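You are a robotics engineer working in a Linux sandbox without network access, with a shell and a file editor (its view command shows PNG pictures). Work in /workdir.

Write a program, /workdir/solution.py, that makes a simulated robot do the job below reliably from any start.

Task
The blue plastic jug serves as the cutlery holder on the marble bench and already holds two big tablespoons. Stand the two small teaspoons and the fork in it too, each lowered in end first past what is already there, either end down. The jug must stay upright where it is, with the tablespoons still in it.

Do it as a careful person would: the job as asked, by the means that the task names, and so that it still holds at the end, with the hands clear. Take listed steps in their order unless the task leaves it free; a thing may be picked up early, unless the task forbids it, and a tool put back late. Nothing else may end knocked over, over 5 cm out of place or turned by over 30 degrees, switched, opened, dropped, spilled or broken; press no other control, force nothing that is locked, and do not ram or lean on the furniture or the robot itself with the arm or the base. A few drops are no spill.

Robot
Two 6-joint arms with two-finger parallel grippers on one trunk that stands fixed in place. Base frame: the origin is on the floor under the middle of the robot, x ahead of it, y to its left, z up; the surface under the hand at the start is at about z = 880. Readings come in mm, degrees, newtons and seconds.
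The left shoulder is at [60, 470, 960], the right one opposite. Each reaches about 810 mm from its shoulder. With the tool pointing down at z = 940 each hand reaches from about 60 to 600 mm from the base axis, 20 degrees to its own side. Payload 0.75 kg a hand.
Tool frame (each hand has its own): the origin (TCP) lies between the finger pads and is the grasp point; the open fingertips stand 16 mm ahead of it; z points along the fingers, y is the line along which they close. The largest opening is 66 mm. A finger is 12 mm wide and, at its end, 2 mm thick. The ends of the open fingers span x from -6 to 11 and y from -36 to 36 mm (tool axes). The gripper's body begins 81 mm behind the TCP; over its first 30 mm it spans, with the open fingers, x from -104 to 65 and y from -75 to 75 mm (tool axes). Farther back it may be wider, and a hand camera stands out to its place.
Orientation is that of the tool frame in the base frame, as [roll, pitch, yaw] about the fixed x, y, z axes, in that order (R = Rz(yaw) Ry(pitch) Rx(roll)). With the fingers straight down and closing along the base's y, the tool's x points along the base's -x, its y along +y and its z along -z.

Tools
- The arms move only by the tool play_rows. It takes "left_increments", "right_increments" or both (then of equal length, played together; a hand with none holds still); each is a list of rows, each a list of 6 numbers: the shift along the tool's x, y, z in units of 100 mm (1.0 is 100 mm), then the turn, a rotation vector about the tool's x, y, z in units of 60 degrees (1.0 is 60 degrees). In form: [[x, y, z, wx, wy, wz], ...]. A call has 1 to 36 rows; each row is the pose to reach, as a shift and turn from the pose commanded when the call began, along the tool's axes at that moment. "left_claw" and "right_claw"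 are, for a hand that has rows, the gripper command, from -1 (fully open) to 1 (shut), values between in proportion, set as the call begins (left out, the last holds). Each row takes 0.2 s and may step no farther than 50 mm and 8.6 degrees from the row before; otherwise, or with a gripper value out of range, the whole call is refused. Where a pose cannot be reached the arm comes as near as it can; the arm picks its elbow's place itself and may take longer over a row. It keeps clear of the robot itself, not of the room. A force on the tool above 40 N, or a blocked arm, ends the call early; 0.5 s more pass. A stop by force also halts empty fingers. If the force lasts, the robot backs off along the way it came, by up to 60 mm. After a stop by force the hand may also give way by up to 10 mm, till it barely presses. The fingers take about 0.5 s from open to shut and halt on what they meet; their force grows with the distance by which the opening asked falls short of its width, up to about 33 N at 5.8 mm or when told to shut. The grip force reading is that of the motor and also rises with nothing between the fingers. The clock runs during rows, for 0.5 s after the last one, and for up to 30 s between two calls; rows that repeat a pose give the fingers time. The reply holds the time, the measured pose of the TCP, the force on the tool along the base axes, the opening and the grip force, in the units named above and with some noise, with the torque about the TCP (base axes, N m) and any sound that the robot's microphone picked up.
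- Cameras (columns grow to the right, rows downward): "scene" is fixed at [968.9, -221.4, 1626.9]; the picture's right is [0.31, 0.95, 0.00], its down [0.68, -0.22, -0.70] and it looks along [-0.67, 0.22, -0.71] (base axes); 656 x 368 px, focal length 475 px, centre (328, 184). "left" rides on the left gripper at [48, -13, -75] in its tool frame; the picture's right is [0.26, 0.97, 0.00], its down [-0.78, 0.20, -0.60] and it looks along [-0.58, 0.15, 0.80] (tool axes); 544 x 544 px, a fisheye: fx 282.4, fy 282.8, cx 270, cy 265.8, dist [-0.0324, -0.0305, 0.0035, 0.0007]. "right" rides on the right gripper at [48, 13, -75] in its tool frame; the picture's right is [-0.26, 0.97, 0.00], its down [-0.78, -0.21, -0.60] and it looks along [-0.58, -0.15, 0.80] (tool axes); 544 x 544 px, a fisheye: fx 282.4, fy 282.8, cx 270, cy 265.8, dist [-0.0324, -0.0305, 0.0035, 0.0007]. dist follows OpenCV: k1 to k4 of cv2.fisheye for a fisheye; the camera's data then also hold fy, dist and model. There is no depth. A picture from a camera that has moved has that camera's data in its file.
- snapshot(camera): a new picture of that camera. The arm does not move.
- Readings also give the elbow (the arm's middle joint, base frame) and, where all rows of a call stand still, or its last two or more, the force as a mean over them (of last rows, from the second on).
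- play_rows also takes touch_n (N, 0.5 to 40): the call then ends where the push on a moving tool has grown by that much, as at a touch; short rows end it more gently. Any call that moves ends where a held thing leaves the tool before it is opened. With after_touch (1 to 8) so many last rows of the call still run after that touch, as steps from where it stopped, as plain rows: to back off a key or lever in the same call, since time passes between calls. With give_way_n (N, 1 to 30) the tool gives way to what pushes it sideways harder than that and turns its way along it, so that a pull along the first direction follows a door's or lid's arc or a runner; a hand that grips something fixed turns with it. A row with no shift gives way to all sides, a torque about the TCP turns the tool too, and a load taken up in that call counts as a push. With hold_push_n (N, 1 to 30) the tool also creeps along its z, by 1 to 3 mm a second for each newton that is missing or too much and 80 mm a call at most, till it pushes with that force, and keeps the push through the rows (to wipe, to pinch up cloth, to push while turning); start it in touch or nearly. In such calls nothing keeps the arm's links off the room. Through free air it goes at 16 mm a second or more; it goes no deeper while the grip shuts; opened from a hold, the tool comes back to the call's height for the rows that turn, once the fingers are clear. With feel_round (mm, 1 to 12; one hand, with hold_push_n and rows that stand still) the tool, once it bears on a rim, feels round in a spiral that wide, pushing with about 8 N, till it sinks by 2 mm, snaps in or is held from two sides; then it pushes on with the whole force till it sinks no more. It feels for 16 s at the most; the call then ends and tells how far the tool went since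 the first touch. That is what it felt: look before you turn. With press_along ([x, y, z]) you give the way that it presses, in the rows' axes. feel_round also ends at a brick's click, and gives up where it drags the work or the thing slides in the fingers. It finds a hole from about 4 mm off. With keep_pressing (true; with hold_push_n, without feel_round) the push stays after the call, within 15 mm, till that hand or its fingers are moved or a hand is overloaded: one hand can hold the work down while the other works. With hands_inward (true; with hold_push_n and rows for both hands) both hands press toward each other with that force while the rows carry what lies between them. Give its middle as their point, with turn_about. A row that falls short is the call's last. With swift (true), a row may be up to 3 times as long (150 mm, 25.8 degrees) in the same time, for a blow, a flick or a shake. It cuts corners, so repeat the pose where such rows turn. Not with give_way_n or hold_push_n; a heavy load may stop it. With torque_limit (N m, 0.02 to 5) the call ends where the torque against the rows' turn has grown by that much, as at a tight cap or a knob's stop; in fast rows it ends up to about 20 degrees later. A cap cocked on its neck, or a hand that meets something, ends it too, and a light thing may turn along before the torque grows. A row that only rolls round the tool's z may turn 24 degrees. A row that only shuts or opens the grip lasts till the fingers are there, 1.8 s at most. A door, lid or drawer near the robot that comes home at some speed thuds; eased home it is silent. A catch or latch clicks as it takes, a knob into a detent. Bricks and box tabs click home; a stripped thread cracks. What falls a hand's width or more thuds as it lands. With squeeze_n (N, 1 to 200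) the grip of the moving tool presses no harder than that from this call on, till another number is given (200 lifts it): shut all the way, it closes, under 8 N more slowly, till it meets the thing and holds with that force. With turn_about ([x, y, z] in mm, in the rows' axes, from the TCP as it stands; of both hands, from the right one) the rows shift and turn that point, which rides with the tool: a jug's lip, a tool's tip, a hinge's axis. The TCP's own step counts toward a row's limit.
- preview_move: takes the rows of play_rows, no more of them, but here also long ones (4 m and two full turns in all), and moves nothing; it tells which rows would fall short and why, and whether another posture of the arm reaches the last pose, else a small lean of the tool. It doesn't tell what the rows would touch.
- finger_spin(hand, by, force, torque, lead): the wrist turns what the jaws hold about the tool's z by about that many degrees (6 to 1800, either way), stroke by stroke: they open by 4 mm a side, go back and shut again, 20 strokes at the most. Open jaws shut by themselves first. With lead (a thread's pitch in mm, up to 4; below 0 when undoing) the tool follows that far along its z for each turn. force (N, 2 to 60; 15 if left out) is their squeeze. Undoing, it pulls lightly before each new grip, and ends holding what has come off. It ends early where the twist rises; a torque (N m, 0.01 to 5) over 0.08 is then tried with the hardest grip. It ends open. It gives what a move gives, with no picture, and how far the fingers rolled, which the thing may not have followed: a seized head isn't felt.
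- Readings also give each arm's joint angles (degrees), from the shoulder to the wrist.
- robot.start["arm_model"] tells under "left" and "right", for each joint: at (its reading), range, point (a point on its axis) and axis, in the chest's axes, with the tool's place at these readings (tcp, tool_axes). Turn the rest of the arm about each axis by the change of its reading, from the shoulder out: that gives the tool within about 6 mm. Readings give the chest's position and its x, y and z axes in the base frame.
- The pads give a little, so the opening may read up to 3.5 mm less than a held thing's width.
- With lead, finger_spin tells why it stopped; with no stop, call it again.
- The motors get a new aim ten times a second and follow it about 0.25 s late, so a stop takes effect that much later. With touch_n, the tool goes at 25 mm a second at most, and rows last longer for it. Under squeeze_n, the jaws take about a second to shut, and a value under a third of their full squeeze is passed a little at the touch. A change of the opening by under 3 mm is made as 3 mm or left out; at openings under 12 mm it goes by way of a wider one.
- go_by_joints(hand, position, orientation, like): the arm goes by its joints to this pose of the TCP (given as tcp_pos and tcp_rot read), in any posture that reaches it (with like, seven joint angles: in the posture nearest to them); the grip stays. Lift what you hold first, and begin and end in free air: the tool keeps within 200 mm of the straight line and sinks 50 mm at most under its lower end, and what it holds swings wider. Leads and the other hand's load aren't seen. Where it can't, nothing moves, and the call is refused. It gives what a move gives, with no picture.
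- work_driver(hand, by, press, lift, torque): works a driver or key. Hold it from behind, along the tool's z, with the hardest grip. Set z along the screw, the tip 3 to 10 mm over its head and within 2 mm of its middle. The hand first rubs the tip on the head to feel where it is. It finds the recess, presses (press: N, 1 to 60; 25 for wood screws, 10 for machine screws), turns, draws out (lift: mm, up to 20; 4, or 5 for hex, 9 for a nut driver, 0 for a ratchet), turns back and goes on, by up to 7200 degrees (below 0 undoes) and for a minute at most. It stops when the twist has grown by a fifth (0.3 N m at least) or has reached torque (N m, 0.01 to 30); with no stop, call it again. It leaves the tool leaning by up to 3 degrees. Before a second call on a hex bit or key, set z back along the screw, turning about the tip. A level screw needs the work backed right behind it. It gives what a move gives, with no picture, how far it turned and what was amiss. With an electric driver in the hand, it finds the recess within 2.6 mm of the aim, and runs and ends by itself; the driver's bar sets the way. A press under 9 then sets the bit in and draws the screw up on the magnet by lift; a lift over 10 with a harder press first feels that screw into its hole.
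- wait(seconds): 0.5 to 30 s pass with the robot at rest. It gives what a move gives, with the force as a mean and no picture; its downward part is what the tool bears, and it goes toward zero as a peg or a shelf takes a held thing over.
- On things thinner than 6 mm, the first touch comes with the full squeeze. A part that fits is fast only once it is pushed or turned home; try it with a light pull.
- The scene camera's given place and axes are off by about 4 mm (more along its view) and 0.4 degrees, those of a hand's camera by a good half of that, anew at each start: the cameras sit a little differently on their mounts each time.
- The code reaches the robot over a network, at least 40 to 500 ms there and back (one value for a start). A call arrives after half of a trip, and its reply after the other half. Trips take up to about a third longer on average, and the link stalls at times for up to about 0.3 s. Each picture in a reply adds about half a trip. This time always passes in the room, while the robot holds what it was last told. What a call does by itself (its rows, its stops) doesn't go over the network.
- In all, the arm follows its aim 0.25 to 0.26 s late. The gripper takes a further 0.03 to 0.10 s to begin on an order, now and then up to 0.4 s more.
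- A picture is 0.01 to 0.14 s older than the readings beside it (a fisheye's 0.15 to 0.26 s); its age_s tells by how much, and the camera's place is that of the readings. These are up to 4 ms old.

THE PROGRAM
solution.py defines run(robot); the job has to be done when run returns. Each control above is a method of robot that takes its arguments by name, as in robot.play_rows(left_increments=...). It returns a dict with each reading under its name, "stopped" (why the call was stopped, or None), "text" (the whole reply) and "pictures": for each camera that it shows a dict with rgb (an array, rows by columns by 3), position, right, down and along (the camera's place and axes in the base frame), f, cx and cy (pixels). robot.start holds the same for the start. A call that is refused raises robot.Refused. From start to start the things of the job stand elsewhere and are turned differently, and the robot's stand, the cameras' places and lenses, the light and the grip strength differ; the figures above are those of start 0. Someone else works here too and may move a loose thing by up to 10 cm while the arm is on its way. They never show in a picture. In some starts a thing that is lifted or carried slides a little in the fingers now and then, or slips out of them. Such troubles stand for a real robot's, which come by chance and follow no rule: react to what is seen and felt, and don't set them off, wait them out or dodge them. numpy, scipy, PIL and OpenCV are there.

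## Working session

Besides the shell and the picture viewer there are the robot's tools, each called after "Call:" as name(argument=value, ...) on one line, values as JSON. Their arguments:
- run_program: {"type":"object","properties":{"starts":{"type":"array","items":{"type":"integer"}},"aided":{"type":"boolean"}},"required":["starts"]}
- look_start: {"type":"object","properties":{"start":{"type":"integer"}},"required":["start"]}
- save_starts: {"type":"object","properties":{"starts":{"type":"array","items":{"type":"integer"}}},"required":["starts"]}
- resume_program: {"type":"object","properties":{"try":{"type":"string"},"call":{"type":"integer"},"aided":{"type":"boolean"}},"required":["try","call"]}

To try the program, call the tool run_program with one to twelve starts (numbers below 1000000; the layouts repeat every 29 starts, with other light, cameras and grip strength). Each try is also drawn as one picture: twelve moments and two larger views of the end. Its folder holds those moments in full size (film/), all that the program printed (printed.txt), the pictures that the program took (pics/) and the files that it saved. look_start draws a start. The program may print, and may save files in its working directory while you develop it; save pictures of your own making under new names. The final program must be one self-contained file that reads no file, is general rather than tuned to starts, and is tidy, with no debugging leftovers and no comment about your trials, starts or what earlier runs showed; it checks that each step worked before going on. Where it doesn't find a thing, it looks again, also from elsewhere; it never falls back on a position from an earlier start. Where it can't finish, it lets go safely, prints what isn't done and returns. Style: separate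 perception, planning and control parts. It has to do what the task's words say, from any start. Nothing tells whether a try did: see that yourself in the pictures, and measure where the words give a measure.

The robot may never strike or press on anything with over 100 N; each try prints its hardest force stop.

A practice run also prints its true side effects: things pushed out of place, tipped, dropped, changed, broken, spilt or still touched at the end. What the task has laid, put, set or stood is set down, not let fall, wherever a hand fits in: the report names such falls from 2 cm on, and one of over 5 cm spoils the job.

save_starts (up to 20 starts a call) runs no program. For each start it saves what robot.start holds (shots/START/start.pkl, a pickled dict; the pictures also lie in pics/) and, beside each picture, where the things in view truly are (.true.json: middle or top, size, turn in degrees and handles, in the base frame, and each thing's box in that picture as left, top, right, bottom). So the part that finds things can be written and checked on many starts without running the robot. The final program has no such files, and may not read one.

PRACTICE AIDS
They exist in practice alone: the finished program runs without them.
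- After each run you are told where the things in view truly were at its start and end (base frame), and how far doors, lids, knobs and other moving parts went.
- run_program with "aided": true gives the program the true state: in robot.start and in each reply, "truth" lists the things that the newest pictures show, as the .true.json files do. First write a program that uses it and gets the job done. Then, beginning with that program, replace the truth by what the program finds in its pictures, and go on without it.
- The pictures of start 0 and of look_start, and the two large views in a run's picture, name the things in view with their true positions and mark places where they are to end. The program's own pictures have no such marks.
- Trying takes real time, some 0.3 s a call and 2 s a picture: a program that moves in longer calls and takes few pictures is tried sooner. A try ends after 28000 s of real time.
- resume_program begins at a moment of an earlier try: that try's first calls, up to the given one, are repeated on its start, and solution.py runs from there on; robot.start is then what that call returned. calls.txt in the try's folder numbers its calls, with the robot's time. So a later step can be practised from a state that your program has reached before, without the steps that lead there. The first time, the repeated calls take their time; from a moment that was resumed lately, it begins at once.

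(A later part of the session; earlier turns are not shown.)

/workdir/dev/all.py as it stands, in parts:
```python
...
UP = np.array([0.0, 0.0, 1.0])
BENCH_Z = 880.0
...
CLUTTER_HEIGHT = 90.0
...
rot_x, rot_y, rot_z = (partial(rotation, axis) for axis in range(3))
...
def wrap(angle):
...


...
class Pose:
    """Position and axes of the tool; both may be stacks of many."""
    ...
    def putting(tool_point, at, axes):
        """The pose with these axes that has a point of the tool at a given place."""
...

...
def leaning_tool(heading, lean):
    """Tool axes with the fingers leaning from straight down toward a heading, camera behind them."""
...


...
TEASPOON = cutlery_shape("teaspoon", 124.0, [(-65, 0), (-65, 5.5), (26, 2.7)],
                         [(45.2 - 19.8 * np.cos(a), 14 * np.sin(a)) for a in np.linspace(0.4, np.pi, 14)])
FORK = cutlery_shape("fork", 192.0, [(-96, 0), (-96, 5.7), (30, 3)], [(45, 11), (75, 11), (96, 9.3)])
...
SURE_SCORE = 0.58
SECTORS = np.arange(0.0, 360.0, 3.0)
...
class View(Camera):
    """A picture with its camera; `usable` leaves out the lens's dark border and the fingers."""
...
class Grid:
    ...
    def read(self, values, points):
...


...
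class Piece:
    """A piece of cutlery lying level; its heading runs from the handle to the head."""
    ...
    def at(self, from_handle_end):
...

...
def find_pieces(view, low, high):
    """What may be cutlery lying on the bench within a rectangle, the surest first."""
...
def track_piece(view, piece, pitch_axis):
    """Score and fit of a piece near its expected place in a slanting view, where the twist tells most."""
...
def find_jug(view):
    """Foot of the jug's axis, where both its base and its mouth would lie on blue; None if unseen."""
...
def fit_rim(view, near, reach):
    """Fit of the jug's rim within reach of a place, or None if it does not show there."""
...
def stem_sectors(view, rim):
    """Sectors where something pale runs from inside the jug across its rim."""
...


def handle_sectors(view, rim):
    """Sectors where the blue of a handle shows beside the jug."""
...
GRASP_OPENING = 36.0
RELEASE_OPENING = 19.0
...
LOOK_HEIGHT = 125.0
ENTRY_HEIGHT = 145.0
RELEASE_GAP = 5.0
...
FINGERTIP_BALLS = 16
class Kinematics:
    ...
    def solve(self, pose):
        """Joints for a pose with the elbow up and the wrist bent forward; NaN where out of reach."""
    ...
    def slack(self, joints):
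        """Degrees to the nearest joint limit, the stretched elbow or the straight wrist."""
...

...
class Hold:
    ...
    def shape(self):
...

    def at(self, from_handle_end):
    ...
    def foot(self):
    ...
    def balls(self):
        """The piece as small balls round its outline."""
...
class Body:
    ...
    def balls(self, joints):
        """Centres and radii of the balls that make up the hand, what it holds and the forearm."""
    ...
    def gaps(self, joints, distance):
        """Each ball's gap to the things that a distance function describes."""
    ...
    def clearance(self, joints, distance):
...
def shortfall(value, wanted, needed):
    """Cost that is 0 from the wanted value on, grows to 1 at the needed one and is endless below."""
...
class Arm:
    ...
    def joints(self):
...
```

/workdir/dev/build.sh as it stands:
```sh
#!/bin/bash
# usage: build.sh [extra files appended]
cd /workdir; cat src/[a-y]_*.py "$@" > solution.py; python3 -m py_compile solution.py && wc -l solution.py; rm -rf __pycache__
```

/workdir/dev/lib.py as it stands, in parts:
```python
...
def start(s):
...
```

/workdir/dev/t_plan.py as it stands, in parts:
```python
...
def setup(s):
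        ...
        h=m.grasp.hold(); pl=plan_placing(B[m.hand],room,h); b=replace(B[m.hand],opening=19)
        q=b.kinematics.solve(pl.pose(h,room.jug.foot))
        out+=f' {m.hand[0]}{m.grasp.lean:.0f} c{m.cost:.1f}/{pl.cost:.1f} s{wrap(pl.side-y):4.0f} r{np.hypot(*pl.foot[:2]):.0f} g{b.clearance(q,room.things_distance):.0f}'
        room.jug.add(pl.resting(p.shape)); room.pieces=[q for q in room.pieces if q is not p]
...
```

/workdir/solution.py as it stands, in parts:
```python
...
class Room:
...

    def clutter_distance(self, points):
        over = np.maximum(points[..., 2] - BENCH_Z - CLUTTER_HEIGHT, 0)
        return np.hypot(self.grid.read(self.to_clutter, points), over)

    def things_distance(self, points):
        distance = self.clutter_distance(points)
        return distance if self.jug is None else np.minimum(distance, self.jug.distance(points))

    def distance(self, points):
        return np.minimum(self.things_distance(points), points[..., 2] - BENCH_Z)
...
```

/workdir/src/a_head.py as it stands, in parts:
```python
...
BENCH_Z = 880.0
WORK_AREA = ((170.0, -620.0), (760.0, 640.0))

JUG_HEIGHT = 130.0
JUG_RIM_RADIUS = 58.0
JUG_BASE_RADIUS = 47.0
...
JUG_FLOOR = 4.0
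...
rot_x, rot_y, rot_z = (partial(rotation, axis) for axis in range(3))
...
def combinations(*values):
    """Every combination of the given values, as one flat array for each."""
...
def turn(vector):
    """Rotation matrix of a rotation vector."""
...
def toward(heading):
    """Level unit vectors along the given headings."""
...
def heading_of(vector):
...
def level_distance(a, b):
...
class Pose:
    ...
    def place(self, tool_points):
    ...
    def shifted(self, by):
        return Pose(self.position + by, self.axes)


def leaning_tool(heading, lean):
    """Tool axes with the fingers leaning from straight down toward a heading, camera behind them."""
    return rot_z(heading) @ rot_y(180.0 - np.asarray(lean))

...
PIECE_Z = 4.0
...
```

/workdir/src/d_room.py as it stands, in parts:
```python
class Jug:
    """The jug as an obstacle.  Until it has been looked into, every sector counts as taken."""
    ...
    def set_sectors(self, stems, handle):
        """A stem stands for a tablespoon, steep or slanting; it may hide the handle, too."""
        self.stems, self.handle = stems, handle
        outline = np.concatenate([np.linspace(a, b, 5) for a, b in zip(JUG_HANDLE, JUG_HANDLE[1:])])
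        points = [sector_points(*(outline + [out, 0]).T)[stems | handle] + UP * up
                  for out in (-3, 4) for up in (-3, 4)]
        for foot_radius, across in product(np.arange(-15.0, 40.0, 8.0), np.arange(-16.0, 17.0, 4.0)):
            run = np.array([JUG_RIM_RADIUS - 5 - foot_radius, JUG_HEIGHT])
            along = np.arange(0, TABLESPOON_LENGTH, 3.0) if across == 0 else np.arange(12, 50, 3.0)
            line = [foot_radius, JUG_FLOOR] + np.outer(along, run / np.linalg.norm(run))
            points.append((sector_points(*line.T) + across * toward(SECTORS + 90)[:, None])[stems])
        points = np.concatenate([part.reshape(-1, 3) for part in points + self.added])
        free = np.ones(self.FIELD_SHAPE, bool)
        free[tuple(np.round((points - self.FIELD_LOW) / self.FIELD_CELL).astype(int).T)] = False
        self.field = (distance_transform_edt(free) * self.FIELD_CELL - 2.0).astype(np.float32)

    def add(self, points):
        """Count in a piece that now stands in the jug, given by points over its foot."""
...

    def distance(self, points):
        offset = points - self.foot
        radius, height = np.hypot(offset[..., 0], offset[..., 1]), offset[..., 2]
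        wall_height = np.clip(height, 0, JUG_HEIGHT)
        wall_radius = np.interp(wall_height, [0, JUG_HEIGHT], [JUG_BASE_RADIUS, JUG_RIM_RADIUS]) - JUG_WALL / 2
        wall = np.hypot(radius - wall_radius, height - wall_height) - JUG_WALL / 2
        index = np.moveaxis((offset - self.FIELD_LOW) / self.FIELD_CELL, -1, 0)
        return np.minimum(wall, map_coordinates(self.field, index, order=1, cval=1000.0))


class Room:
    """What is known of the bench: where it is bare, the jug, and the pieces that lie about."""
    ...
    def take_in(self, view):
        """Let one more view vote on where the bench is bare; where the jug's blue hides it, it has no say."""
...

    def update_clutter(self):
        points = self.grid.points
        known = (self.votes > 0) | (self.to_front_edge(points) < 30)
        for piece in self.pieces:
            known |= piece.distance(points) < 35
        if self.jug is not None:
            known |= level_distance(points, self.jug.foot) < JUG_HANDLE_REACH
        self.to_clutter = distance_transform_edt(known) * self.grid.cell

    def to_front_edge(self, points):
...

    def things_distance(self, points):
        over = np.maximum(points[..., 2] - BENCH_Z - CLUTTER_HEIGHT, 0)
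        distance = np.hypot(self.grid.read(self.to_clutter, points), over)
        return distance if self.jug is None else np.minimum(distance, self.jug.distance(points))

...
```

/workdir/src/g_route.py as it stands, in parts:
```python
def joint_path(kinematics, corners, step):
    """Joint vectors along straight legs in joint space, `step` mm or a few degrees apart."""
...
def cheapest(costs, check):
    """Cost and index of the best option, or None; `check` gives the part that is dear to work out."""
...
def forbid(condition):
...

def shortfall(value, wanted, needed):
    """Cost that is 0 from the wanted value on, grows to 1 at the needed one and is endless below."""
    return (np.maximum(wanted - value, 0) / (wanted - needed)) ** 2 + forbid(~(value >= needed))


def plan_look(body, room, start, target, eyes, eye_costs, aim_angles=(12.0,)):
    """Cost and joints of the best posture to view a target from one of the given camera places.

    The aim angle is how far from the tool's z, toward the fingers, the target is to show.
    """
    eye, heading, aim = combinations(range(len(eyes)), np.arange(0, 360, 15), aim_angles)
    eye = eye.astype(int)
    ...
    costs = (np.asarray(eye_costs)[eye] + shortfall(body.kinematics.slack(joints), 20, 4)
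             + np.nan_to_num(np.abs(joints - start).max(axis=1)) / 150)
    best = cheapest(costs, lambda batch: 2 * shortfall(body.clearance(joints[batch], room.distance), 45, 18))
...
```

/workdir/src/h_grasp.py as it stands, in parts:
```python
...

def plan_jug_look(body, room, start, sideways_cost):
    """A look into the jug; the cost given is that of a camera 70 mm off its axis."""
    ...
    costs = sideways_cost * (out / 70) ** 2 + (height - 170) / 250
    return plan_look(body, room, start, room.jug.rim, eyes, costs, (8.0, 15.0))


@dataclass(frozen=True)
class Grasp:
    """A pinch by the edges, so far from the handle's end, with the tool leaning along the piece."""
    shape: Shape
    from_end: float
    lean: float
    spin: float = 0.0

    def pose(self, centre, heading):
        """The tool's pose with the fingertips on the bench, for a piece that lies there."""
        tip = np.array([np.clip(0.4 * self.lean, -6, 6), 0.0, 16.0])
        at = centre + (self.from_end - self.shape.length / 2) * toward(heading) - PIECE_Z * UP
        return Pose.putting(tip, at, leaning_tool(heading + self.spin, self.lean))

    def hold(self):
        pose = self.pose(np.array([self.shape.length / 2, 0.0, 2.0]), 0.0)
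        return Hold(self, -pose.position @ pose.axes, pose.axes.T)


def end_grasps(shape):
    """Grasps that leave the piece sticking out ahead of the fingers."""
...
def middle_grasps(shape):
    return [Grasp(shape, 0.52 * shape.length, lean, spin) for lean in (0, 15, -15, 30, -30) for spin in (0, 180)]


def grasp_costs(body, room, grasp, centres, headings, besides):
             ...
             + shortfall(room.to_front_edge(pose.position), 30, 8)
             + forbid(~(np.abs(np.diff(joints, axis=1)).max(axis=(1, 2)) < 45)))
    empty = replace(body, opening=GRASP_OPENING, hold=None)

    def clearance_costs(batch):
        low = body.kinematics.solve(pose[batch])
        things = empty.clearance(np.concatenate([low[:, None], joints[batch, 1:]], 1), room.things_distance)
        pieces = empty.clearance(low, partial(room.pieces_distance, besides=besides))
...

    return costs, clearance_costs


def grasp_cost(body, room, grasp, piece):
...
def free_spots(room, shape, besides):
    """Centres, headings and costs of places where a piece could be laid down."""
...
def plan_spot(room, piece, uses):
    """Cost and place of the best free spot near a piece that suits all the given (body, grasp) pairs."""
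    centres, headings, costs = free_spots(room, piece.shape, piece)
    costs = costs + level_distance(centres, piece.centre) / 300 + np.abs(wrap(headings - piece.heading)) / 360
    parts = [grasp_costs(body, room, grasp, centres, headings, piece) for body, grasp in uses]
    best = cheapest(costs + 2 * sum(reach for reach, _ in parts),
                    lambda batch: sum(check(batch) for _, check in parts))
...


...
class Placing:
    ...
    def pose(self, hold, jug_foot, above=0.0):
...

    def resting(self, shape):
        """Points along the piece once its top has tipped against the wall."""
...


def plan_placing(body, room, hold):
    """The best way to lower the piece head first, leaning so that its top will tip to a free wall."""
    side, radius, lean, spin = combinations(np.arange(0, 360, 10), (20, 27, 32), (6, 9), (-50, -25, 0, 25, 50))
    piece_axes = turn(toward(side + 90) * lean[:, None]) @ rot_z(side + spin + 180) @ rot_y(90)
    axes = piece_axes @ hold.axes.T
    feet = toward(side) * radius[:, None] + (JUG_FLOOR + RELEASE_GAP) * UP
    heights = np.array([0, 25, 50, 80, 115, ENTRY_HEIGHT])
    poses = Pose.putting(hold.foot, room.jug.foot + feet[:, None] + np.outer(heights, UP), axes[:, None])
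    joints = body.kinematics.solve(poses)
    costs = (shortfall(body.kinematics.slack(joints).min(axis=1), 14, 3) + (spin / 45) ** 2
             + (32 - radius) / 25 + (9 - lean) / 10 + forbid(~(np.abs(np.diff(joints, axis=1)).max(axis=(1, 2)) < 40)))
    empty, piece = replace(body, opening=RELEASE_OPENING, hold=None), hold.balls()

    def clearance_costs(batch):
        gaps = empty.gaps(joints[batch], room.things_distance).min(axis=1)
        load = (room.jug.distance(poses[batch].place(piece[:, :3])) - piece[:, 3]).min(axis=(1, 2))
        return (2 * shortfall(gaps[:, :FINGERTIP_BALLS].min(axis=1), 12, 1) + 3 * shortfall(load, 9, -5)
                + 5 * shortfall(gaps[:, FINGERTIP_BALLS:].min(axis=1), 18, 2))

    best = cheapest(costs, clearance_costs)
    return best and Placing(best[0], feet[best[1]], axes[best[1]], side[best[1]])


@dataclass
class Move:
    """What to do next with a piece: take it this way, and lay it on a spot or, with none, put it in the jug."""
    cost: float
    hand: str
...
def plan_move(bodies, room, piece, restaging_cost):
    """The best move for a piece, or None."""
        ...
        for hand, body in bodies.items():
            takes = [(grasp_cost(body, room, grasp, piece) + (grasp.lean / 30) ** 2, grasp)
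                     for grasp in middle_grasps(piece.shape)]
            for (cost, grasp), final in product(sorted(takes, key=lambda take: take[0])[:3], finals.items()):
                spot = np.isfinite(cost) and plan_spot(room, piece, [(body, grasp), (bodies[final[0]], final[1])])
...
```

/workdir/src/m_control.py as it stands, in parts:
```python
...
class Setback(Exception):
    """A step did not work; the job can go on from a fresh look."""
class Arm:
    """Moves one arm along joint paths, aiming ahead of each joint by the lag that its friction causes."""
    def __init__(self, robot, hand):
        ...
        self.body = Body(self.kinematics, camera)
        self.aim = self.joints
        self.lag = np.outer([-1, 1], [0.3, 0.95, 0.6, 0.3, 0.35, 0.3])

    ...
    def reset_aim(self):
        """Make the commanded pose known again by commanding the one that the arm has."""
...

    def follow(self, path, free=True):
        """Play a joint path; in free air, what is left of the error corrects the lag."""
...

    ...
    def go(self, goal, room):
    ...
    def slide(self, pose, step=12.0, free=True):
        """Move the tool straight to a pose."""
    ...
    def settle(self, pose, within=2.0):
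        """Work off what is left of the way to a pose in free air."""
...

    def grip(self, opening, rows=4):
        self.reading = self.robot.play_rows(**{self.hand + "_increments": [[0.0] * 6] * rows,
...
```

View /workdir/dev/m.png

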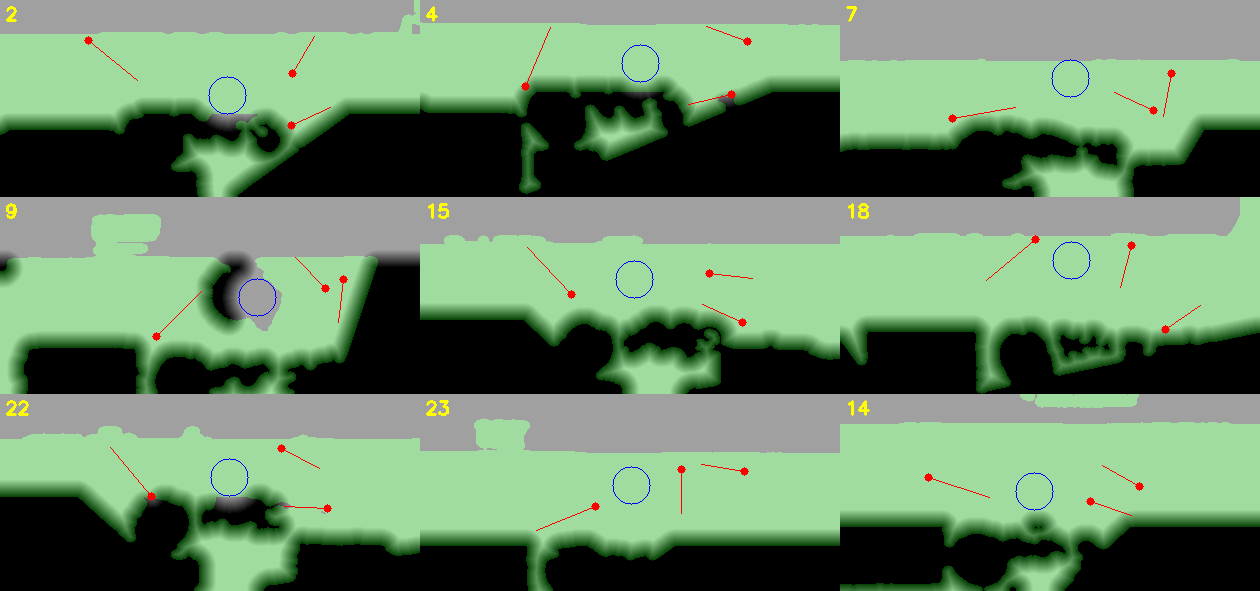

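```bash
cd /workdir; python3 - <<'EOF'
p='/workdir/src/d_room.py'; s=open(p).read()
s=s.replace("self.to_clutter = distance_transform_edt(known) * self.grid.cell","self.to_clutter = (distance_transform_edt(known) - distance_transform_edt(~known)) * self.grid.cell")
a=s.index('    def things_distance('); b=s.index('    def distance(self, points):\n        return np.minimum(self.things')
s=s[:a]+'''    def clutter_distance(self, points):
        out, over = self.grid.read(self.to_clutter, points), points[..., 2] - BENCH_Z - CLUTTER_HEIGHT
        return np.hypot(np.maximum(out, 0), np.maximum(over, 0)) + np.minimum(np.maximum(out, over), 0)

    def things_distance(self, points):
        distance = self.clutter_distance(points)
        return distance if self.jug is None else np.minimum(distance, self.jug.distance(points))

'''+s[b:]
s=s.replace("[stems | handle] + UP * up","[handle if handle.any() else stems] + UP * up")
s=s.replace('it may hide the handle, too."""','where no handle showed, the stems hide it."""')
open(p,'w').write(s)
p='/workdir/src/h_grasp.py'; s=open(p).read()
a=s.index('        things = empty.clearance(np.concatenate([low'); b=s.index('    return costs, clearance_costs')
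s=s[:a]+'''        way = np.concatenate([low[:, None], joints[batch, 1:]], 1)
        return (3 * shortfall(empty.clearance(way, room.jug.distance).min(axis=1), 30, 5)
                + 4 * shortfall(empty.clearance(way, room.clutter_distance).min(axis=1), 25, -20)
                + 2 * shortfall(empty.clearance(low, partial(room.pieces_distance, besides=besides)), 15, 0))

'''+s[b:]
s=s.replace('''    spin: float = 0.0

''','''    spin: float = 0.0
    roll: float = 0.0

''')
s=s.replace("return Pose.putting(tip, at, leaning_tool(heading + self.spin, self.lean))","return Pose.putting(tip, at, rot_z(heading) @ rot_x(self.roll) @ leaning_tool(self.spin, self.lean))")
s=s.replace('''    return [Grasp(shape, 0.52 * shape.length, lean, spin) for lean in (0, 15, -15, 30, -30) for spin in (0, 180)]
''','''    """Grasps for moving a piece about on the bench, each with a cost for being askew."""
    options = product((0.52, 0.35), (0, 15, -15, 30, -30, 42), (0, 180), (0, 15, -15))
    return [((lean / 35) ** 2 + (0.52 - share) * 5 + abs(roll) / 6, Grasp(shape, share * shape.length, lean, spin, roll))
            for share, lean, spin, roll in options]
''')
s=s.replace('''            takes = [(grasp_cost(body, room, grasp, piece) + (grasp.lean / 30) ** 2, grasp)
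                     for grasp in middle_grasps(piece.shape)]
''','''            takes = [(cost + grasp_cost(body, room, grasp, piece), grasp) for cost, grasp in middle_grasps(piece.shape)]
''')
s=s.replace("key=lambda take: take[0])[:3]","key=lambda take: take[0])[:5]")
s=s.replace("gaps = empty.gaps(joints[batch], room.things_distance).min(axis=1)","gaps = empty.gaps(joints[batch], room.jug.distance).min(axis=1)")
s=s.replace('''                + 5 * shortfall(gaps[:, FINGERTIP_BALLS:].min(axis=1), 18, 2))''','''                + 5 * shortfall(gaps[:, FINGERTIP_BALLS:].min(axis=1), 18, 2)
                + 4 * shortfall(empty.clearance(joints[batch, 0], room.clutter_distance), 20, -20))''')
open(p,'w').write(s)
EOF
cd dev; cat > t_plan3.py <<'EOF'
from t_plan import *
for s in map(int,sys.argv[1:]):
    room,B,y=setup(s); print(s,room.jug.foot,y)
    for sh in(TEASPOON,FORK):
      for h,b in B.items():
        o=[]
        for g in end_grasps(sh):
            pl=plan_placing(b,room,g.hold())
            o.append(f'c{pl.cost:.1f} s{wrap(pl.side-y):.0f} q{b.kinematics.solve(pl.pose(g.hold(),room.jug.foot)).round()}' if pl else None)
        print(sh.name[0],h,o)
EOF
python3 t_plan3.py 23 14 25;  (python3 t_plan.py 0 15 > o1.txt 2>&1 & python3 t_plan.py 15 29 > o2.txt 2>&1; wait); cat o1.txt o2.txt
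```

```text
23 [445.3  13.8 880. ] 117.0
t left [None, None, None]
t right [None, None, 'c2.5 s-77 q[  54.   31.   69.  -18.   36. -155.]']
f left [None, 'c6.3 s133 q[ 52.  22.  72.   3.  43. 168.]', 'c1.9 s153 q[ 49.  23.  72.  16.  39. 154.]']
f right [None, None, 'c2.5 s-137 q[  52.   24.   71.  -22.   39. -144.]']
14 [461.2 -35.9 880. ] -179.0
t left [None, None, None]
t right [None, 'c6.1 s179 q[  48.   28.   70.  -17.   46. -147.]', 'c5.7 s-91 q[ 37.  32.  67.  44.  57. 111.]']
f left [None, None, None]
f right [None, 'c2.3 s159 q[  46.   21.   74.  -12.   44. -156.]', 'c1.0 s179 q[  50.   23.   73.  -25.   42. -141.]']
25 [482.4  20.4 880. ] 175.0
t left [None, None, 'c4.7 s115 q[ 41.  31.  68.  32.  42. 135.]']
t right [None, None, None]
f left [None, None, 'c1.9 s-155 q[  47.   24.   72.  -16.   37. -152.]']
f right [None, None, None]
 0 e287 | t l37 c2.9/2.9 s  78 r32 g7 | t l37 c3.7/3.7 s  78 r32 g7 | f R(r6.1) l37 c2.2/2.2 s 118 r32 g23 1s
 1 e356 | t l37 c2.6/2.4 s  87 r32 g7 | t l37 c4.6/3.3 s  87 r27 g7 | f l43 c5.3/5.3 s 167 r20 g27 1s
 2 e269 | t R(l6.0) l48 c2.8/2.8 s-160 r27 g7 | t R(l7.4) l48 c3.4/3.4 s 170 r20 g9 | f R(r5.2) l37 c1.7/1.7 s-120 r32 g16 2s
 3 e293 | t R(l5.8) l37 c1.6/1.6 s -64 r32 g7 | t l43 c2.4/2.4 s -64 r27 g12 | f l43 c0.4/0.3 s-124 r32 g23 1s
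 4 e242 | t l37 c2.1/1.5 s  92 r32 g7 | t R(l6.5) l43 c2.0/2.0 s  92 r27 g12 | f r37 c1.0/1.0 s-148 r27 g15 1s
 5 e248 | t l37 c1.7/1.7 s -65 r32 g7 | t l43 c2.1/2.1 s -65 r27 g12 | f R(r4.1) l48 c0.9/0.9 s-125 r32 g26 1s
 6 e290 | t l43 c2.0/1.5 s -61 r32 g7 | t l37 c3.0/2.7 s -61 r27 g7 | f R(r4.2) l37 c0.5/0.5 s-111 r32 g16 1s
 7 e350 | t R(l4.8) l43 c1.5/1.5 s  87 r32 g7 | t R(l5.7) l43 c2.4/2.4 s  87 r27 g12 | f NONE 2s
 8 e296 | t R(l7.4) l37 c3.4/3.3 s -71 r27 g10 | t l48 c3.7/3.7 s 179 r20 g9 | f R(r5.4) r37 c2.2/2.2 s-111 r32 g23 2s
 9 e350 | t l37 c3.9/2.0 s  87 r32 g7 | t R(l6.2) l48 c1.9/1.9 s-173 r20 g12 | f R(r8.2) l43 c1.3/0.9 s 147 r32 g25 2s
10 e269 | t l37 c1.8/1.8 s  94 r32 g7 | t R(l6.7) l37 c3.0/3.0 s  94 r27 g10 | f R(r4.9) l37 c1.4/1.3 s 164 r32 g24 1s
11 e296 | t R(l5.4) l43 c1.3/1.3 s  88 r32 g7 | t R(l5.5) l43 c2.1/2.1 s  88 r27 g12 | f R(r5.8) l37 c1.0/0.9 s 138 r32 g24 2s
12 e341 | t l37 c2.0/2.0 s -62 r32 g7 | t l37 c2.1/2.1 s  88 r32 g7 | f R(r6.7) l37 c2.0/1.3 s -82 r27 g23 1s
13 e293 | t l43 c2.6/1.5 s  85 r32 g7 | t l43 c2.5/2.4 s  85 r27 g12 | f R(r4.4) l43 c0.9/0.9 s 135 r32 g25 1s
14 e257 | t R(l8.9) r37 c5.7/5.7 s -91 r20 g5 | t R(l9.8) r43 c6.1/6.1 s 179 r27 g2 | f R(r5.5) r37 c2.2/2.2 s 159 r27 g18 2s
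15 e308 | t l37 c2.5/2.5 s -56 r32 g7 | t l37 c5.2/3.7 s -56 r27 g10 | f R(r5.3) r37 c2.1/2.1 s-176 r27 g21 1s
16 e266 | t l48 c2.8/2.1 s -73 r27 g12 | t R(l7.5) l48 c3.2/3.1 s -83 r20 g12 | f r37 c1.4/0.5 s  97 r32 g23 2s
17 e251 | t l37 c1.8/1.8 s  94 r32 g7 | t l48 c2.2/2.2 s  94 r27 g12 | f r37 c2.8/0.7 s-136 r32 g16 1s
18 e284 | t R(l6.5) l43 c1.6/1.6 s -64 r32 g7 | t l48 c2.1/2.1 s-164 r20 g11 | f R(r4.3) l43 c0.4/0.4 s-114 r32 g23 2s
19 e356 | t R(l5.0) l43 c1.5/1.5 s  87 r32 g7 | t R(l5.7) l43 c2.3/2.3 s  87 r27 g12 | f R(r4.9) l43 c1.3/0.9 s 137 r32 g25 2s
21 e248 | t l37 c4.0/2.4 s -67 r32 g7 | t l48 c2.9/1.9 s-167 r20 g12 | f r37 c1.9/1.9 s -77 r27 g26 1s
22 e302 | t l37 c1.8/1.8 s  92 r32 g7 | t R(l5.6) l43 c2.4/2.4 s  92 r27 g12 | f R(r6.4) l43 c2.9/0.9 s 142 r32 g25 1s
23 e344 | t NONE | t NONE | f R(r8.2) r37 c2.5/2.5 s-137 r32 g23 2s
24 e278 | t l48 c2.0/2.0 s-164 r20 g12 | t l48 c3.7/3.7 s-164 r20 g11 | f R(r3.8) l37 c0.4/0.4 s-104 r32 g16 1s
25 e242 | t l37 c4.7/4.7 s 115 r20 g7 | t R(l10.4) l37 c5.4/5.4 s 115 r20 g7 | f R(r5.2) l37 c1.9/1.9 s-155 r27 g24 1s
26 e272 | t l43 c1.6/1.6 s -61 r32 g7 | t l48 c1.9/1.9 s  89 r32 g7 | f R(r4.3) l37 c0.9/0.9 s 139 r32 g24 1s
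27 e296 | t R(l5.4) l48 c1.9/1.9 s -76 r27 g11 | t R(l7.0) l43 c3.2/3.1 s -46 r32 g7 | f R(r4.2) r37 c0.9/0.9 s 104 r32 g24 3s
28 e251 | t l37 c1.8/1.8 s  96 r32 g7 | t R(l5.5) l43 c2.2/2.2 s  96 r27 g12 | f R(r5.0) l37 c1.3/1.3 s -64 r32 g24 2s
```

```bash
cd /workdir; python3 - <<'EOF'
p='/workdir/src/h_grasp.py'; s=open(p).read()
a=s.index('@dataclass\nclass Placing:'); b=s.index('    def resting(')
s=s[:a]+'''@dataclass
class Placing:
    """How a held piece goes into the jug; the fields may be stacks.

    Its foot comes straight down to a place over the jug's foot.  The tool ends with the given
    axes; higher up it is swung from them, which spares the arm some reach.
    """
    foot: np.ndarray
    axes: np.ndarray
    swing: np.ndarray
    side: float
    cost: float = 0.0

    def pose(self, hold, jug_foot, above, twist=(0.0, 0.0, 0.0)):
        share = np.clip((above - 25.0) / (ENTRY_HEIGHT - 25.0), 0, 1)
        pose = Pose.putting(hold.foot, jug_foot + self.foot + above * UP, turn(share * self.swing) @ self.axes)
        return pose.untwisted(twist)

'''+s[b:]
a=s.index('def plan_placing('); b=s.index('@dataclass\nclass Move:')
s=s[:a]+'''def plan_placing(body, room, hold):
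    """The best way to lower the piece head first, leaning so that its top will tip to a free wall."""
    side, radius, lean, spin, back, around = combinations(
        np.arange(0, 360, 10), (20, 26, 31), (6, 9), (-50, -25, 0, 25, 50), (0, 16, 30), (-30, 0, 30))
    piece_axes = turn(toward(side + 90) * lean[:, None]) @ rot_z(side + spin + 180) @ rot_y(90)
    outward = heading_of(room.jug.foot - body.kinematics.shoulder)
    options = Placing(toward(side) * radius[:, None] + (JUG_FLOOR + RELEASE_GAP) * UP, piece_axes @ hold.axes.T,
                      np.outer(back, toward(outward - 90)) + np.outer(around, UP), side)
    poses = [options.pose(hold, room.jug.foot, above) for above in (0, 25, 50, 80, 115, ENTRY_HEIGHT)]
    joints = np.stack([body.kinematics.solve(pose) for pose in poses], 1)
    costs = (shortfall(body.kinematics.slack(joints).min(axis=1), 14, 3) + (spin / 45) ** 2 + (31 - radius) / 25
             + (9 - lean) / 10 + (back / 40) ** 2 + (around / 60) ** 2 + forbid(~(largest_step(joints) < 35)))
    empty, piece = replace(body, opening=RELEASE_OPENING, hold=None), hold.balls()

    def clearance_costs(batch):
        gaps = empty.gaps(joints[batch], room.jug.distance).min(axis=1)
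        load = room.jug.distance(np.stack([pose[batch].place(piece[:, :3]) for pose in poses], 1)) - piece[:, 3]
        return (2 * shortfall(gaps[:, :FINGERTIP_BALLS].min(axis=1), 12, 1)
                + 5 * shortfall(gaps[:, FINGERTIP_BALLS:].min(axis=1), 18, 2)
                + 4 * shortfall(load.min(axis=(1, 2)), 9, -6)
                + 4 * shortfall(empty.clearance(joints[batch, 0], room.clutter_distance), 20, -20))

    best = cheapest(costs, clearance_costs)
    return best and Placing(options.foot[best[1]], options.axes[best[1]], options.swing[best[1]], side[best[1]], best[0])


'''+s[b:]
s=s.replace("forbid(~(np.abs(np.diff(joints, axis=1)).max(axis=(1, 2)) < 45)))","forbid(~(largest_step(joints) < 45)))")
open(p,'w').write(s)
p='/workdir/src/g_route.py'; s=open(p).read()
s=s.replace('''def shortfall(''','''def largest_step(joints):
    """For each of a stack of joint paths, the most that a joint turns in one step."""
    return np.abs(np.diff(joints, axis=1)).max(axis=(1, 2))


def shortfall(''')
open(p,'w').write(s)
p='/workdir/src/a_head.py'; s=open(p).read()
s=s.replace('''        return Pose(self.position + by, self.axes)
''','''        return Pose(self.position + by, self.axes)

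    def untwisted(self, twist):
        """The pose to command so that a tool with this twist truly has this one."""
        return Pose(self.position, turn(twist).T @ self.axes)
''')
open(p,'w').write(s)
EOF
cd dev; sed -i 's/pl.pose(h,room.jug.foot)/pl.pose(h,room.jug.foot,0)/; s/ r{np.hypot(\*pl.foot\[:2\]):.0f} / r{np.hypot(*pl.foot[:2]):.0f} w{np.linalg.norm(pl.swing):.0f} /' t_plan.py; sed -i 's/room.jug.foot))/room.jug.foot,0))/' t_plan3.py
(python3 t_plan.py 0 15 > o1.txt 2>&1 & python3 t_plan.py 15 29 > o2.txt 2>&1; wait); cat o1.txt o2.txt | grep -E "NONE|^14|^25|^ 0|^ 1|^23|^ 8|^ 9|rror"
```

```text
 0 e287 | t l43 c2.0/1.9 s  88 r31 w16 g8 | t l48 c2.8/2.8 s  98 r26 w16 g9 | f R(r5.6) l37 c1.8/1.8 s 148 r31 w16 g22 4s
 1 e356 | t l43 c2.3/2.2 s  87 r31 w16 g8 | t l37 c4.8/3.5 s  87 r26 w16 g7 | f l43 c0.6/0.6 s 137 r31 w16 g23 3s
 8 e296 | t R(l6.0) l43 c1.9/1.9 s -61 r31 w16 g8 | t l48 c2.3/2.3 s-171 r20 w16 g11 | f R(r4.2) r37 c1.0/1.0 s-111 r31 w16 g25 7s
 9 e350 | t l37 c4.1/2.1 s  97 r31 w0 g8 | t R(l6.3) l48 c2.0/2.0 s-173 r20 w0 g12 | f R(r8.2) l43 c1.3/0.8 s 157 r31 w0 g25 6s
14 e257 | t l37 c2.3/2.3 s  99 r31 w16 g8 | t R(l5.8) l43 c2.7/2.7 s  99 r26 w16 g12 | f R(r3.7) r37 c0.4/0.4 s 179 r26 w16 g19 6s
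23 e344 | t R(l6.2) l48 c2.9/2.9 s-177 r31 w16 g8 | t R(l7.3) l48 c2.9/2.9 s-177 r20 w16 g10 | f R(r6.1) r37 c0.5/0.5 s -97 r31 w16 g18 9s
25 e242 | t l37 c2.0/2.0 s  95 r31 w16 g8 | t R(l7.7) l43 c2.7/2.7 s  95 r26 w16 g13 | f R(r3.7) r37 c0.6/0.6 s-145 r31 w16 g17 5s
```

```bash
cd /workdir; cat > src/p_job.py <<'EOF'


# ----------------------------------------------------------------------------------------------
# The job
# ----------------------------------------------------------------------------------------------

class Job:
    MAX_MOVES = 18

    def __init__(self, robot):
        self.robot = robot
        self.arms = {hand: Arm(robot, hand) for hand in ("left", "right")}
        self.room = Room()
        self.wanted = [TEASPOON, TEASPOON, FORK]
        self.hints = []
        self.parked = set()
        self.restaged = 0

    # Looking

    def park(self, *hands):
        for hand in set(hands or self.arms) - self.parked:
            arm = self.arms[hand]
            arm.go(arm.rest_joints, self.room)
            self.parked.add(hand)

    def use(self, hand):
        """The arm to work with, once the other one is out of its way."""
        self.park(*(set(self.arms) - {hand}))
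        self.parked.discard(hand)
        return self.arms[hand]

    def look(self, plan):
        """A view from whichever arm has the better plan for it, or None if neither has one."""
        plans = [(found[0] + 0.5 * (hand in self.parked), hand, found[1]) for hand, arm in self.arms.items()
                 if (found := plan(arm.body, self.room, arm.joints))]
        if not plans:
            return None
        _, hand, joints = min(plans, key=lambda found: found[0])
        arm = self.use(hand)
        arm.go(joints, self.room)
        view = arm.look()
        self.room.take_in(view)
        return view

    def look_at_scene(self):
        """Find the jug, the bare bench and likely pieces with the fixed camera."""
        self.park()
        view = View(self.robot.snapshot(camera="scene")["pictures"]["scene"])
        self.room.note_jug(find_jug(view))
        self.room.take_in(view)
        self.hints = [piece for piece in find_pieces(view, *REACHED_AREA) if self.room.may_hold(piece)]

    def look_into_jug(self):
        """Find the rim and which sectors the handle and the tall things take up."""
        for sideways_cost in (1.0, 0.1):
            view = self.room.jug and self.look(partial(plan_jug_look, sideways_cost=sideways_cost))
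            rim = view and fit_rim(view, self.room.jug.rim, 120)
            if rim:
                self.room.note_jug(np.r_[rim.centre[:2], BENCH_Z])
                self.room.jug.set_sectors(stem_sectors(view, rim), handle_sectors(view, rim))
                return
            self.look_at_scene()
            for target in self.room.sweep():
                if self.room.jug is None and (view := self.look(partial(plan_bench_look, target=target))):
                    self.room.note_jug(find_jug(view))
        raise Setback("the jug's rim was not found")

    def look_for_pieces(self, target):
        """Look down on a place and bring the list of pieces around it up to date."""
        view = self.look(partial(plan_bench_look, target=target))
        seen = [] if view is None else find_pieces(view, target - 210, target + 210)
        seen = [piece for piece in seen if piece.score > SURE_SCORE and self.room.may_hold(piece)]
        self.room.note_pieces(seen, target)
        return seen

    def search(self, shape, everywhere):
        """A piece of this shape, just seen from close by; None if there is none."""
        known = [piece.centre for piece in self.room.pieces if piece.shape is shape]
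        hinted = [hint.centre for hint in self.hints if hint.shape is shape and hint.score > 0.35][:4]
        visited = []
        for target in known + hinted + (self.room.sweep() if everywhere else []):
            if any(level_distance(target, place) < 60 for place in visited):
                continue
            for _ in range(2):
                visited.append(target)
                seen = [piece for piece in self.look_for_pieces(target) if piece.shape is shape]
                if not seen:
                    break
                piece = min(seen, key=lambda piece: level_distance(piece.centre, target))
                if level_distance(piece.centre, target) < 90:
                    return piece
                target = piece.centre
        return None

    # Handling

    def take(self, arm, piece, grasp):
        """Come down on the piece, correcting by the hand's camera, pinch it and lift it."""
        arm.grip(GRASP_OPENING, rows=1)
        above = grasp.pose(piece.centre, piece.heading).shifted(LOOK_HEIGHT * UP)
        arm.go(arm.kinematics.solve(above), self.room)
        score, fit = track_piece(arm.look(), piece, above.axes[:, 1])
        if score < SURE_SCORE - 0.08 or level_distance(fit.centre, piece.centre) > 45:
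            raise Setback(f"the {piece.shape.name} is not where it was")

        def aim(height):
            return grasp.pose(fit.centre, fit.heading).untwisted(fit.twist).shifted(height * UP)

        arm.slide(aim(50), 16.0)
        view = arm.look()
        if outline_score(piece.shape, fit.add(view, view.grey, (14.0, 8.0, 4.0, 2.5, 2.0))) < 0.4:
            raise Setback(f"the {piece.shape.name} was lost from view")
        arm.slide(aim(12))
        arm.settle(aim(12))
        arm.touch_down(aim(0))
        arm.grip(0.0, rows=6)
        self.room.note_pieces([], piece.centre, within=1.0)
        arm.body.hold = grasp.hold()
        arm.slide(aim(45), 8.0, free=False)
        arm.check_hold()

    def lay_down(self, arm, spot):
        """Set what the arm holds down on the bench and leave it."""
        pose = arm.body.hold.grasp.pose(spot.centre, spot.heading)
        arm.go(arm.kinematics.solve(pose.shifted(45 * UP)), self.room)
        arm.check_hold()
        arm.slide(pose.shifted(14 * UP), 8.0)
        arm.touch_down(pose)
        arm.let_go()
        self.room.note_pieces([spot], spot.centre, within=1.0)
        arm.slide(pose.shifted(60 * UP), free=False)

    def stand_in_jug(self, arm):
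        """Lower what the arm holds to the jug's floor, steering by the rim, and leave it there."""
        jug, hold = self.room.jug, arm.body.hold
        placing = plan_placing(arm.body, self.room, hold)
        look = placing and plan_jug_look(arm.body, self.room, placing.joints(arm.body, jug.foot, ENTRY_HEIGHT),
                                         sideways_cost=0.1, travel_cost=1 / 15)
        if not look:
            raise Setback(f"there is no way into the jug for the {hold.shape.name}")
        arm.go(look[1], self.room)
        rim = fit_rim(arm.look(), jug.rim, 30)
        if rim is None:
            raise Setback("the jug is not where it was")
        foot = rim.centre - JUG_HEIGHT * UP
        arm.go(placing.joints(arm.body, foot, ENTRY_HEIGHT), self.room)
        arm.check_hold()

        def move(start, stop):
            heights = np.linspace(start, stop, int(abs(stop - start) / 9) + 2)[1:]
            arm.follow(np.array([placing.joints(arm.body, foot, above) for above in heights]), free=stop > 0)

        arm.settle(placing.pose(hold, foot, ENTRY_HEIGHT), within=4.0)
        move(ENTRY_HEIGHT, 18)
        rim = fit_rim(arm.look(), foot + JUG_HEIGHT * UP, 20)
        if rim is not None:
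            foot = rim.centre - JUG_HEIGHT * UP
        arm.settle(placing.pose(hold, foot, 14))
        move(14, 0)
        arm.check_hold()
        arm.let_go()
        self.wanted.remove(hold.shape)
        jug.add(placing.resting(hold.shape))
        arm.follow(np.array([arm.kinematics.solve(placing.pose(hold, foot, above)) for above in range(10, 100, 10)]),
                   free=False)

    def recover(self):
        """Put down whatever is still held and take a fresh look."""
        for hand, arm in self.arms.items():
            if arm.body.hold is not None:
                held = arm.held_piece()
                spot = arm.holds() and plan_spot(self.room, held, [(arm.body, arm.body.hold.grasp)])
                if spot:
                    self.lay_down(self.use(hand), spot[1])
                else:
                    arm.let_go()
        self.look_at_scene()
        self.look_into_jug()

    def work_on(self, piece):
        bodies = {hand: arm.body for hand, arm in self.arms.items()}
        move = plan_move(bodies, self.room, piece, restaging_cost=3.0 * (1 + self.restaged))
        if move is None:
            raise Setback(f"the {piece.shape.name} cannot be taken where it lies")
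        arm = self.use(move.hand)
        self.take(arm, piece, move.grasp)
        if move.spot is None:
            self.stand_in_jug(arm)
            self.restaged = 0
            print(f"A {piece.shape.name} stands in the jug.")
        else:
            self.lay_down(arm, move.spot)
            self.restaged += 1

    def work(self):
        self.room.note_jug(find_jug(View(self.robot.start["pictures"]["scene"])))
        for arm in self.arms.values():
            arm.rear_up()
        troubled = True
        for _ in range(self.MAX_MOVES):
            try:
                if troubled:
                    self.recover()
                    troubled = False
                if not self.wanted:
                    break
                piece = self.search(self.wanted[0], everywhere=True)
                if piece is None:
                    raise Setback(f"no {self.wanted[0].name} was found")
                self.work_on(piece)
            except Setback as setback:
                print(f"Setback: {setback}.")
                troubled = True
        self.park()


def run(robot):
    Job(robot).work()
EOF
python3 - <<'EOF'
p='/workdir/src/m_control.py'; s=open(p).read()
s=s.replace('''        self.aim = self.joints
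        self.lag =''','''        self.rest_joints = self.kinematics.solve(Pose(self.kinematics.shoulder + [230, 0, 200], leaning_tool(0, 0)))
        self.aim = self.joints
        self.lag =''')
s=s.replace('''    def follow(self''','''    def rear_up(self):
        """Lift the hand from wherever it starts by leaning the whole arm back."""
        self.follow(joint_path(self.kinematics, [self.joints, self.joints - [0, 12, 0, 0, 0, 0]], 30.0), free=False)
        self.reset_aim()

    def follow(self''')
s=s.replace('''    def grip(self''','''    def touch_down(self, pose):
        """Lower the tool past a pose, a little at a time, until the bench holds it back."""
        self.slide(pose.shifted(-2 * UP), 5.0, free=False)
        for depth in (7, 12, 17):
            before = self.pose.position[2]
            self.slide(pose.shifted(-depth * UP), 5.0, free=False)
            if before - self.pose.position[2] < 2.0:
                return

    def grip(self''')
s+='''
    def let_go(self):
        self.grip(RELEASE_OPENING, rows=5)
        self.body.hold = None

    def holds(self):
        return self.body.hold is not None and 2.5 < self.width < 30.0

    def check_hold(self):
        if not self.holds():
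            raise Setback(f"the {self.body.hold.shape.name} is not in the fingers")

    def held_piece(self):
        """The held piece as if it lay on the bench right under the hand."""
        hold, pose = self.body.hold, self.pose
        return Piece(hold.shape, np.r_[pose.position[:2], BENCH_Z + PIECE_Z], heading_of(pose.axes @ hold.axes[:, 0]))
'''
open(p,'w').write(s)
p='/workdir/src/d_room.py'; s=open(p).read()
s=s.replace('''    def update_clutter(self):''','''    def note_jug(self, foot):
        """Take a new place for the jug; if it has been moved, what was known of its sectors is void."""
        if foot is not None and (self.jug is None or level_distance(foot, self.jug.foot) > 30):
            self.jug = Jug(foot)
        elif foot is not None:
            self.jug.foot = foot

    def note_pieces(self, seen, around, within=100.0):
        """Replace the pieces known near a place, and earlier sightings of the same ones, by those seen now."""
        self.pieces = seen + [old for old in self.pieces if level_distance(old.centre, around) > within
                              and all(np.median(new.distance(old.spine())) > 30 for new in seen)]
        self.update_clutter()

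    def may_hold(self, piece):
        """Whether a piece could lie there: on the bench, mostly on bare marble, and not under the jug."""
        spine = piece.spine()
        return (self.to_front_edge(piece.centre) > -20 and np.median(self.grid.read(self.to_clutter, spine)) > -25
                and (self.jug is None or piece.distance(self.jug.foot) > JUG_BASE_RADIUS - 10))

    def sweep(self):
        """Places from which the whole bench within reach is seen, row by row."""
        (_, right), (far, left) = REACHED_AREA
        rows = np.arange(self.front_edge + 90, far - 40, 160)
        sides = np.linspace(left - 80, right + 80, 7)
        return [np.array([x, y, BENCH_Z]) for row, x in enumerate(rows) for y in sides[::(-1) ** row]]

    def update_clutter(self):''')
open(p,'w').write(s)
p='/workdir/src/a_head.py'; s=open(p).read()
s=s.replace("JUG_HEIGHT = 130.0","JUG_HEIGHT = 130.0",1).replace("WORK_AREA = ((170.0, -620.0), (760.0, 640.0))","WORK_AREA = ((170.0, -620.0), (760.0, 640.0))\nREACHED_AREA = ((190.0, -520.0), (700.0, 600.0))")
open(p,'w').write(s)
p='/workdir/src/g_route.py'; s=open(p).read()
s=s.replace("aim_angles=(12.0,)):","aim_angles, travel_cost=1 / 150):").replace("max(axis=1)) / 150)","max(axis=1)) * travel_cost)")
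open(p,'w').write(s)
p='/workdir/src/h_grasp.py'; s=open(p).read()
s=s.replace("def plan_jug_look(body, room, start, sideways_cost):","def plan_jug_look(body, room, start, sideways_cost, travel_cost=1 / 150):").replace("costs, (8.0, 15.0))","costs, (8.0, 15.0), travel_cost)")
s=s.replace('''    def pose(self, hold, jug_foot, above, twist=(0.0, 0.0, 0.0)):
        share = np.clip((above - 25.0) / (ENTRY_HEIGHT - 25.0), 0, 1)
        pose = Pose.putting(hold.foot, jug_foot + self.foot + above * UP, turn(share * self.swing) @ self.axes)
        return pose.untwisted(twist)
''','''    def pose(self, hold, jug_foot, above):
        share = np.clip((above - 25.0) / (ENTRY_HEIGHT - 25.0), 0, 1)
        return Pose.putting(hold.foot, jug_foot + self.foot + above * UP, turn(share * self.swing) @ self.axes)

    def joints(self, body, jug_foot, above):
        return body.kinematics.solve(self.pose(body.hold, jug_foot, above))
''')
s=s.replace('''    centres, headings, costs = free_spots(room, piece.shape, piece)
''','''    centres, headings, costs = free_spots(room, piece.shape, piece)
    if not len(costs):
        return None
''')
open(p,'w').write(s)
EOF
cat > dev/dbg.py <<'EOF'


# ---- development wrappers (never part of the final file) ----
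import pickle, time, traceback
np.set_printoptions(suppress=True, precision=1, linewidth=220)
_L=[]; _F=open('trace.txt','w'); _T={'truth':None,'t':0}
def _p(*a):
    print(f"[{_T['t']:5.0f}]",*a,file=_F,flush=True)
class _Robot:
    def __init__(s,r): s.r=r; s.start=r.start; s.Refused=r.Refused; s.n=0
    def __getattr__(s,k):
        def f(**kw):
            o=getattr(s.r,k)(**kw); s.n+=1; _T['t']=o.get('time_s',_T['t'])
            if o.get('truth') is not None: _T['truth']=o['truth']
            x=[(a,o[a]) for a in o if 'sound' in a or 'heard' in a or 'micro' in a]
            if x or o.get('stopped'): _p('  call',s.n,k,'STOP',o.get('stopped'),x)
            if k=='snapshot':
                c=kw['camera']; a=_J.arms.get(c)
                _L.append(dict(n=s.n,cam=c,pic=o['pictures'][c],pose=(a.pose.position,a.pose.axes) if a else None,width=a.width if a else None,q=a.joints if a else None,truth=o.get('truth'),tag=traceback.extract_stack()[-3].name))
            return o
        return f
def _near(p):
    T=[t for t in _T['truth'] or [] if t['name'] in('teaspoon','fork')]
    return min(T,key=lambda t:np.linalg.norm(np.array(t['centre'])-p),default=None)
def _wrap(owner,name,show):
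    g=globals(); f=g[name] if owner is None else getattr(owner,name)
    def w(*a,**k):
        t=time.process_time(); r=f(*a,**k); m=show(r,*a,**k)
        if m is not None: _p(name,m,f'({time.process_time()-t:.1f}s)' if time.process_time()-t>2 else '')
        return r
    if owner is None: g[name]=w
    else: setattr(owner,name,w)
_ps=lambda p:f'{p.shape.name[0]}({p.centre[0]:.0f},{p.centre[1]:.0f},{wrap(p.heading):.0f}){p.score:.2f}'
_wrap(None,'find_pieces',lambda r,*a:f'#{len(_L)-1} '+' '.join(map(_ps,r[:4])))
_wrap(None,'track_piece',lambda r,*a:f'#{len(_L)-1} {r[0]:.2f} {r[1] and r[1].state}')
_wrap(None,'fit_rim',lambda r,v,near,reach:f'#{len(_L)-1} {r and (r.centre,r.centre-near,r.twist)}')
_wrap(None,'plan_move',lambda r,*a,**k:r and f'{r.hand} c{r.cost:.1f} from{r.grasp.from_end:.0f} lean{r.grasp.lean} spin{r.grasp.spin} roll{r.grasp.roll} '+(_ps(r.spot) if r.spot else ''))
_wrap(Jug,'set_sectors',lambda r,s,a,b:None if a.all() else f'stems {SECTORS[a].astype(int).tolist()[::2]} handle {SECTORS[b]}')
def _held(arm,tag):
    h=arm.body.hold
    if _T['truth'] is None or h is None: return
    _J.robot.snapshot(camera=arm.hand); _L[-1]['tag']=tag
    c=arm.pose.place(h.at([h.shape.solid_length/2]))[0]; d=arm.pose.axes@h.axes[:,0]; t=_near(c)
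    _p('   held',tag,'w',arm.width,'model',c,f'tilt{np.degrees(np.arcsin(-d[2])):.0f}','true-model',t and np.array(t['centre'])-c,t and (t['yaw'],t['tilt'],t['foot_top_z']))
def _grip(r,arm,opening,rows=4):
    return f'{arm.hand} {opening} -> {arm.width} F{arm.reading[arm.hand+"_gripper_force"]} at {arm.pose.position}' if rows>1 else None
_wrap(Arm,'grip',_grip)
_wrap(Arm,'touch_down',lambda r,arm,pose:f'err {arm.pose.position-pose.position}')
_ch=Arm.check_hold
def _check(arm): _held(arm,'check'); _ch(arm)
Arm.check_hold=_check
_os=outline_score
def outline_score(sh,sup):
    r=_os(sh,sup)
    if traceback.extract_stack()[-2].name=='take': _p(f'mid #{len(_L)-1} {r:.2f}',traceback.sys._getframe(1).f_locals['fit'].state)
    return r
_rs=Placing.resting
def _rest(s,sh): _p('placed',s.foot,'side',s.side,'swing',s.swing,f'c{s.cost:.1f}'); return _rs(s,sh)
Placing.resting=_rest
_print=print
def print(*a,**k):
    _print(*a,**k)
    if 'file' not in k: _p('PRINT',*a)
def run(robot):
    global _J
    _J=Job(_Robot(robot))
    try: _J.work()
    finally:
        _p('calls',_J.robot.n); pickle.dump(_L,open('log.pkl','wb'))
EOF
dev/build.sh dev/dbg.py
```

```text
1450 solution.py
```

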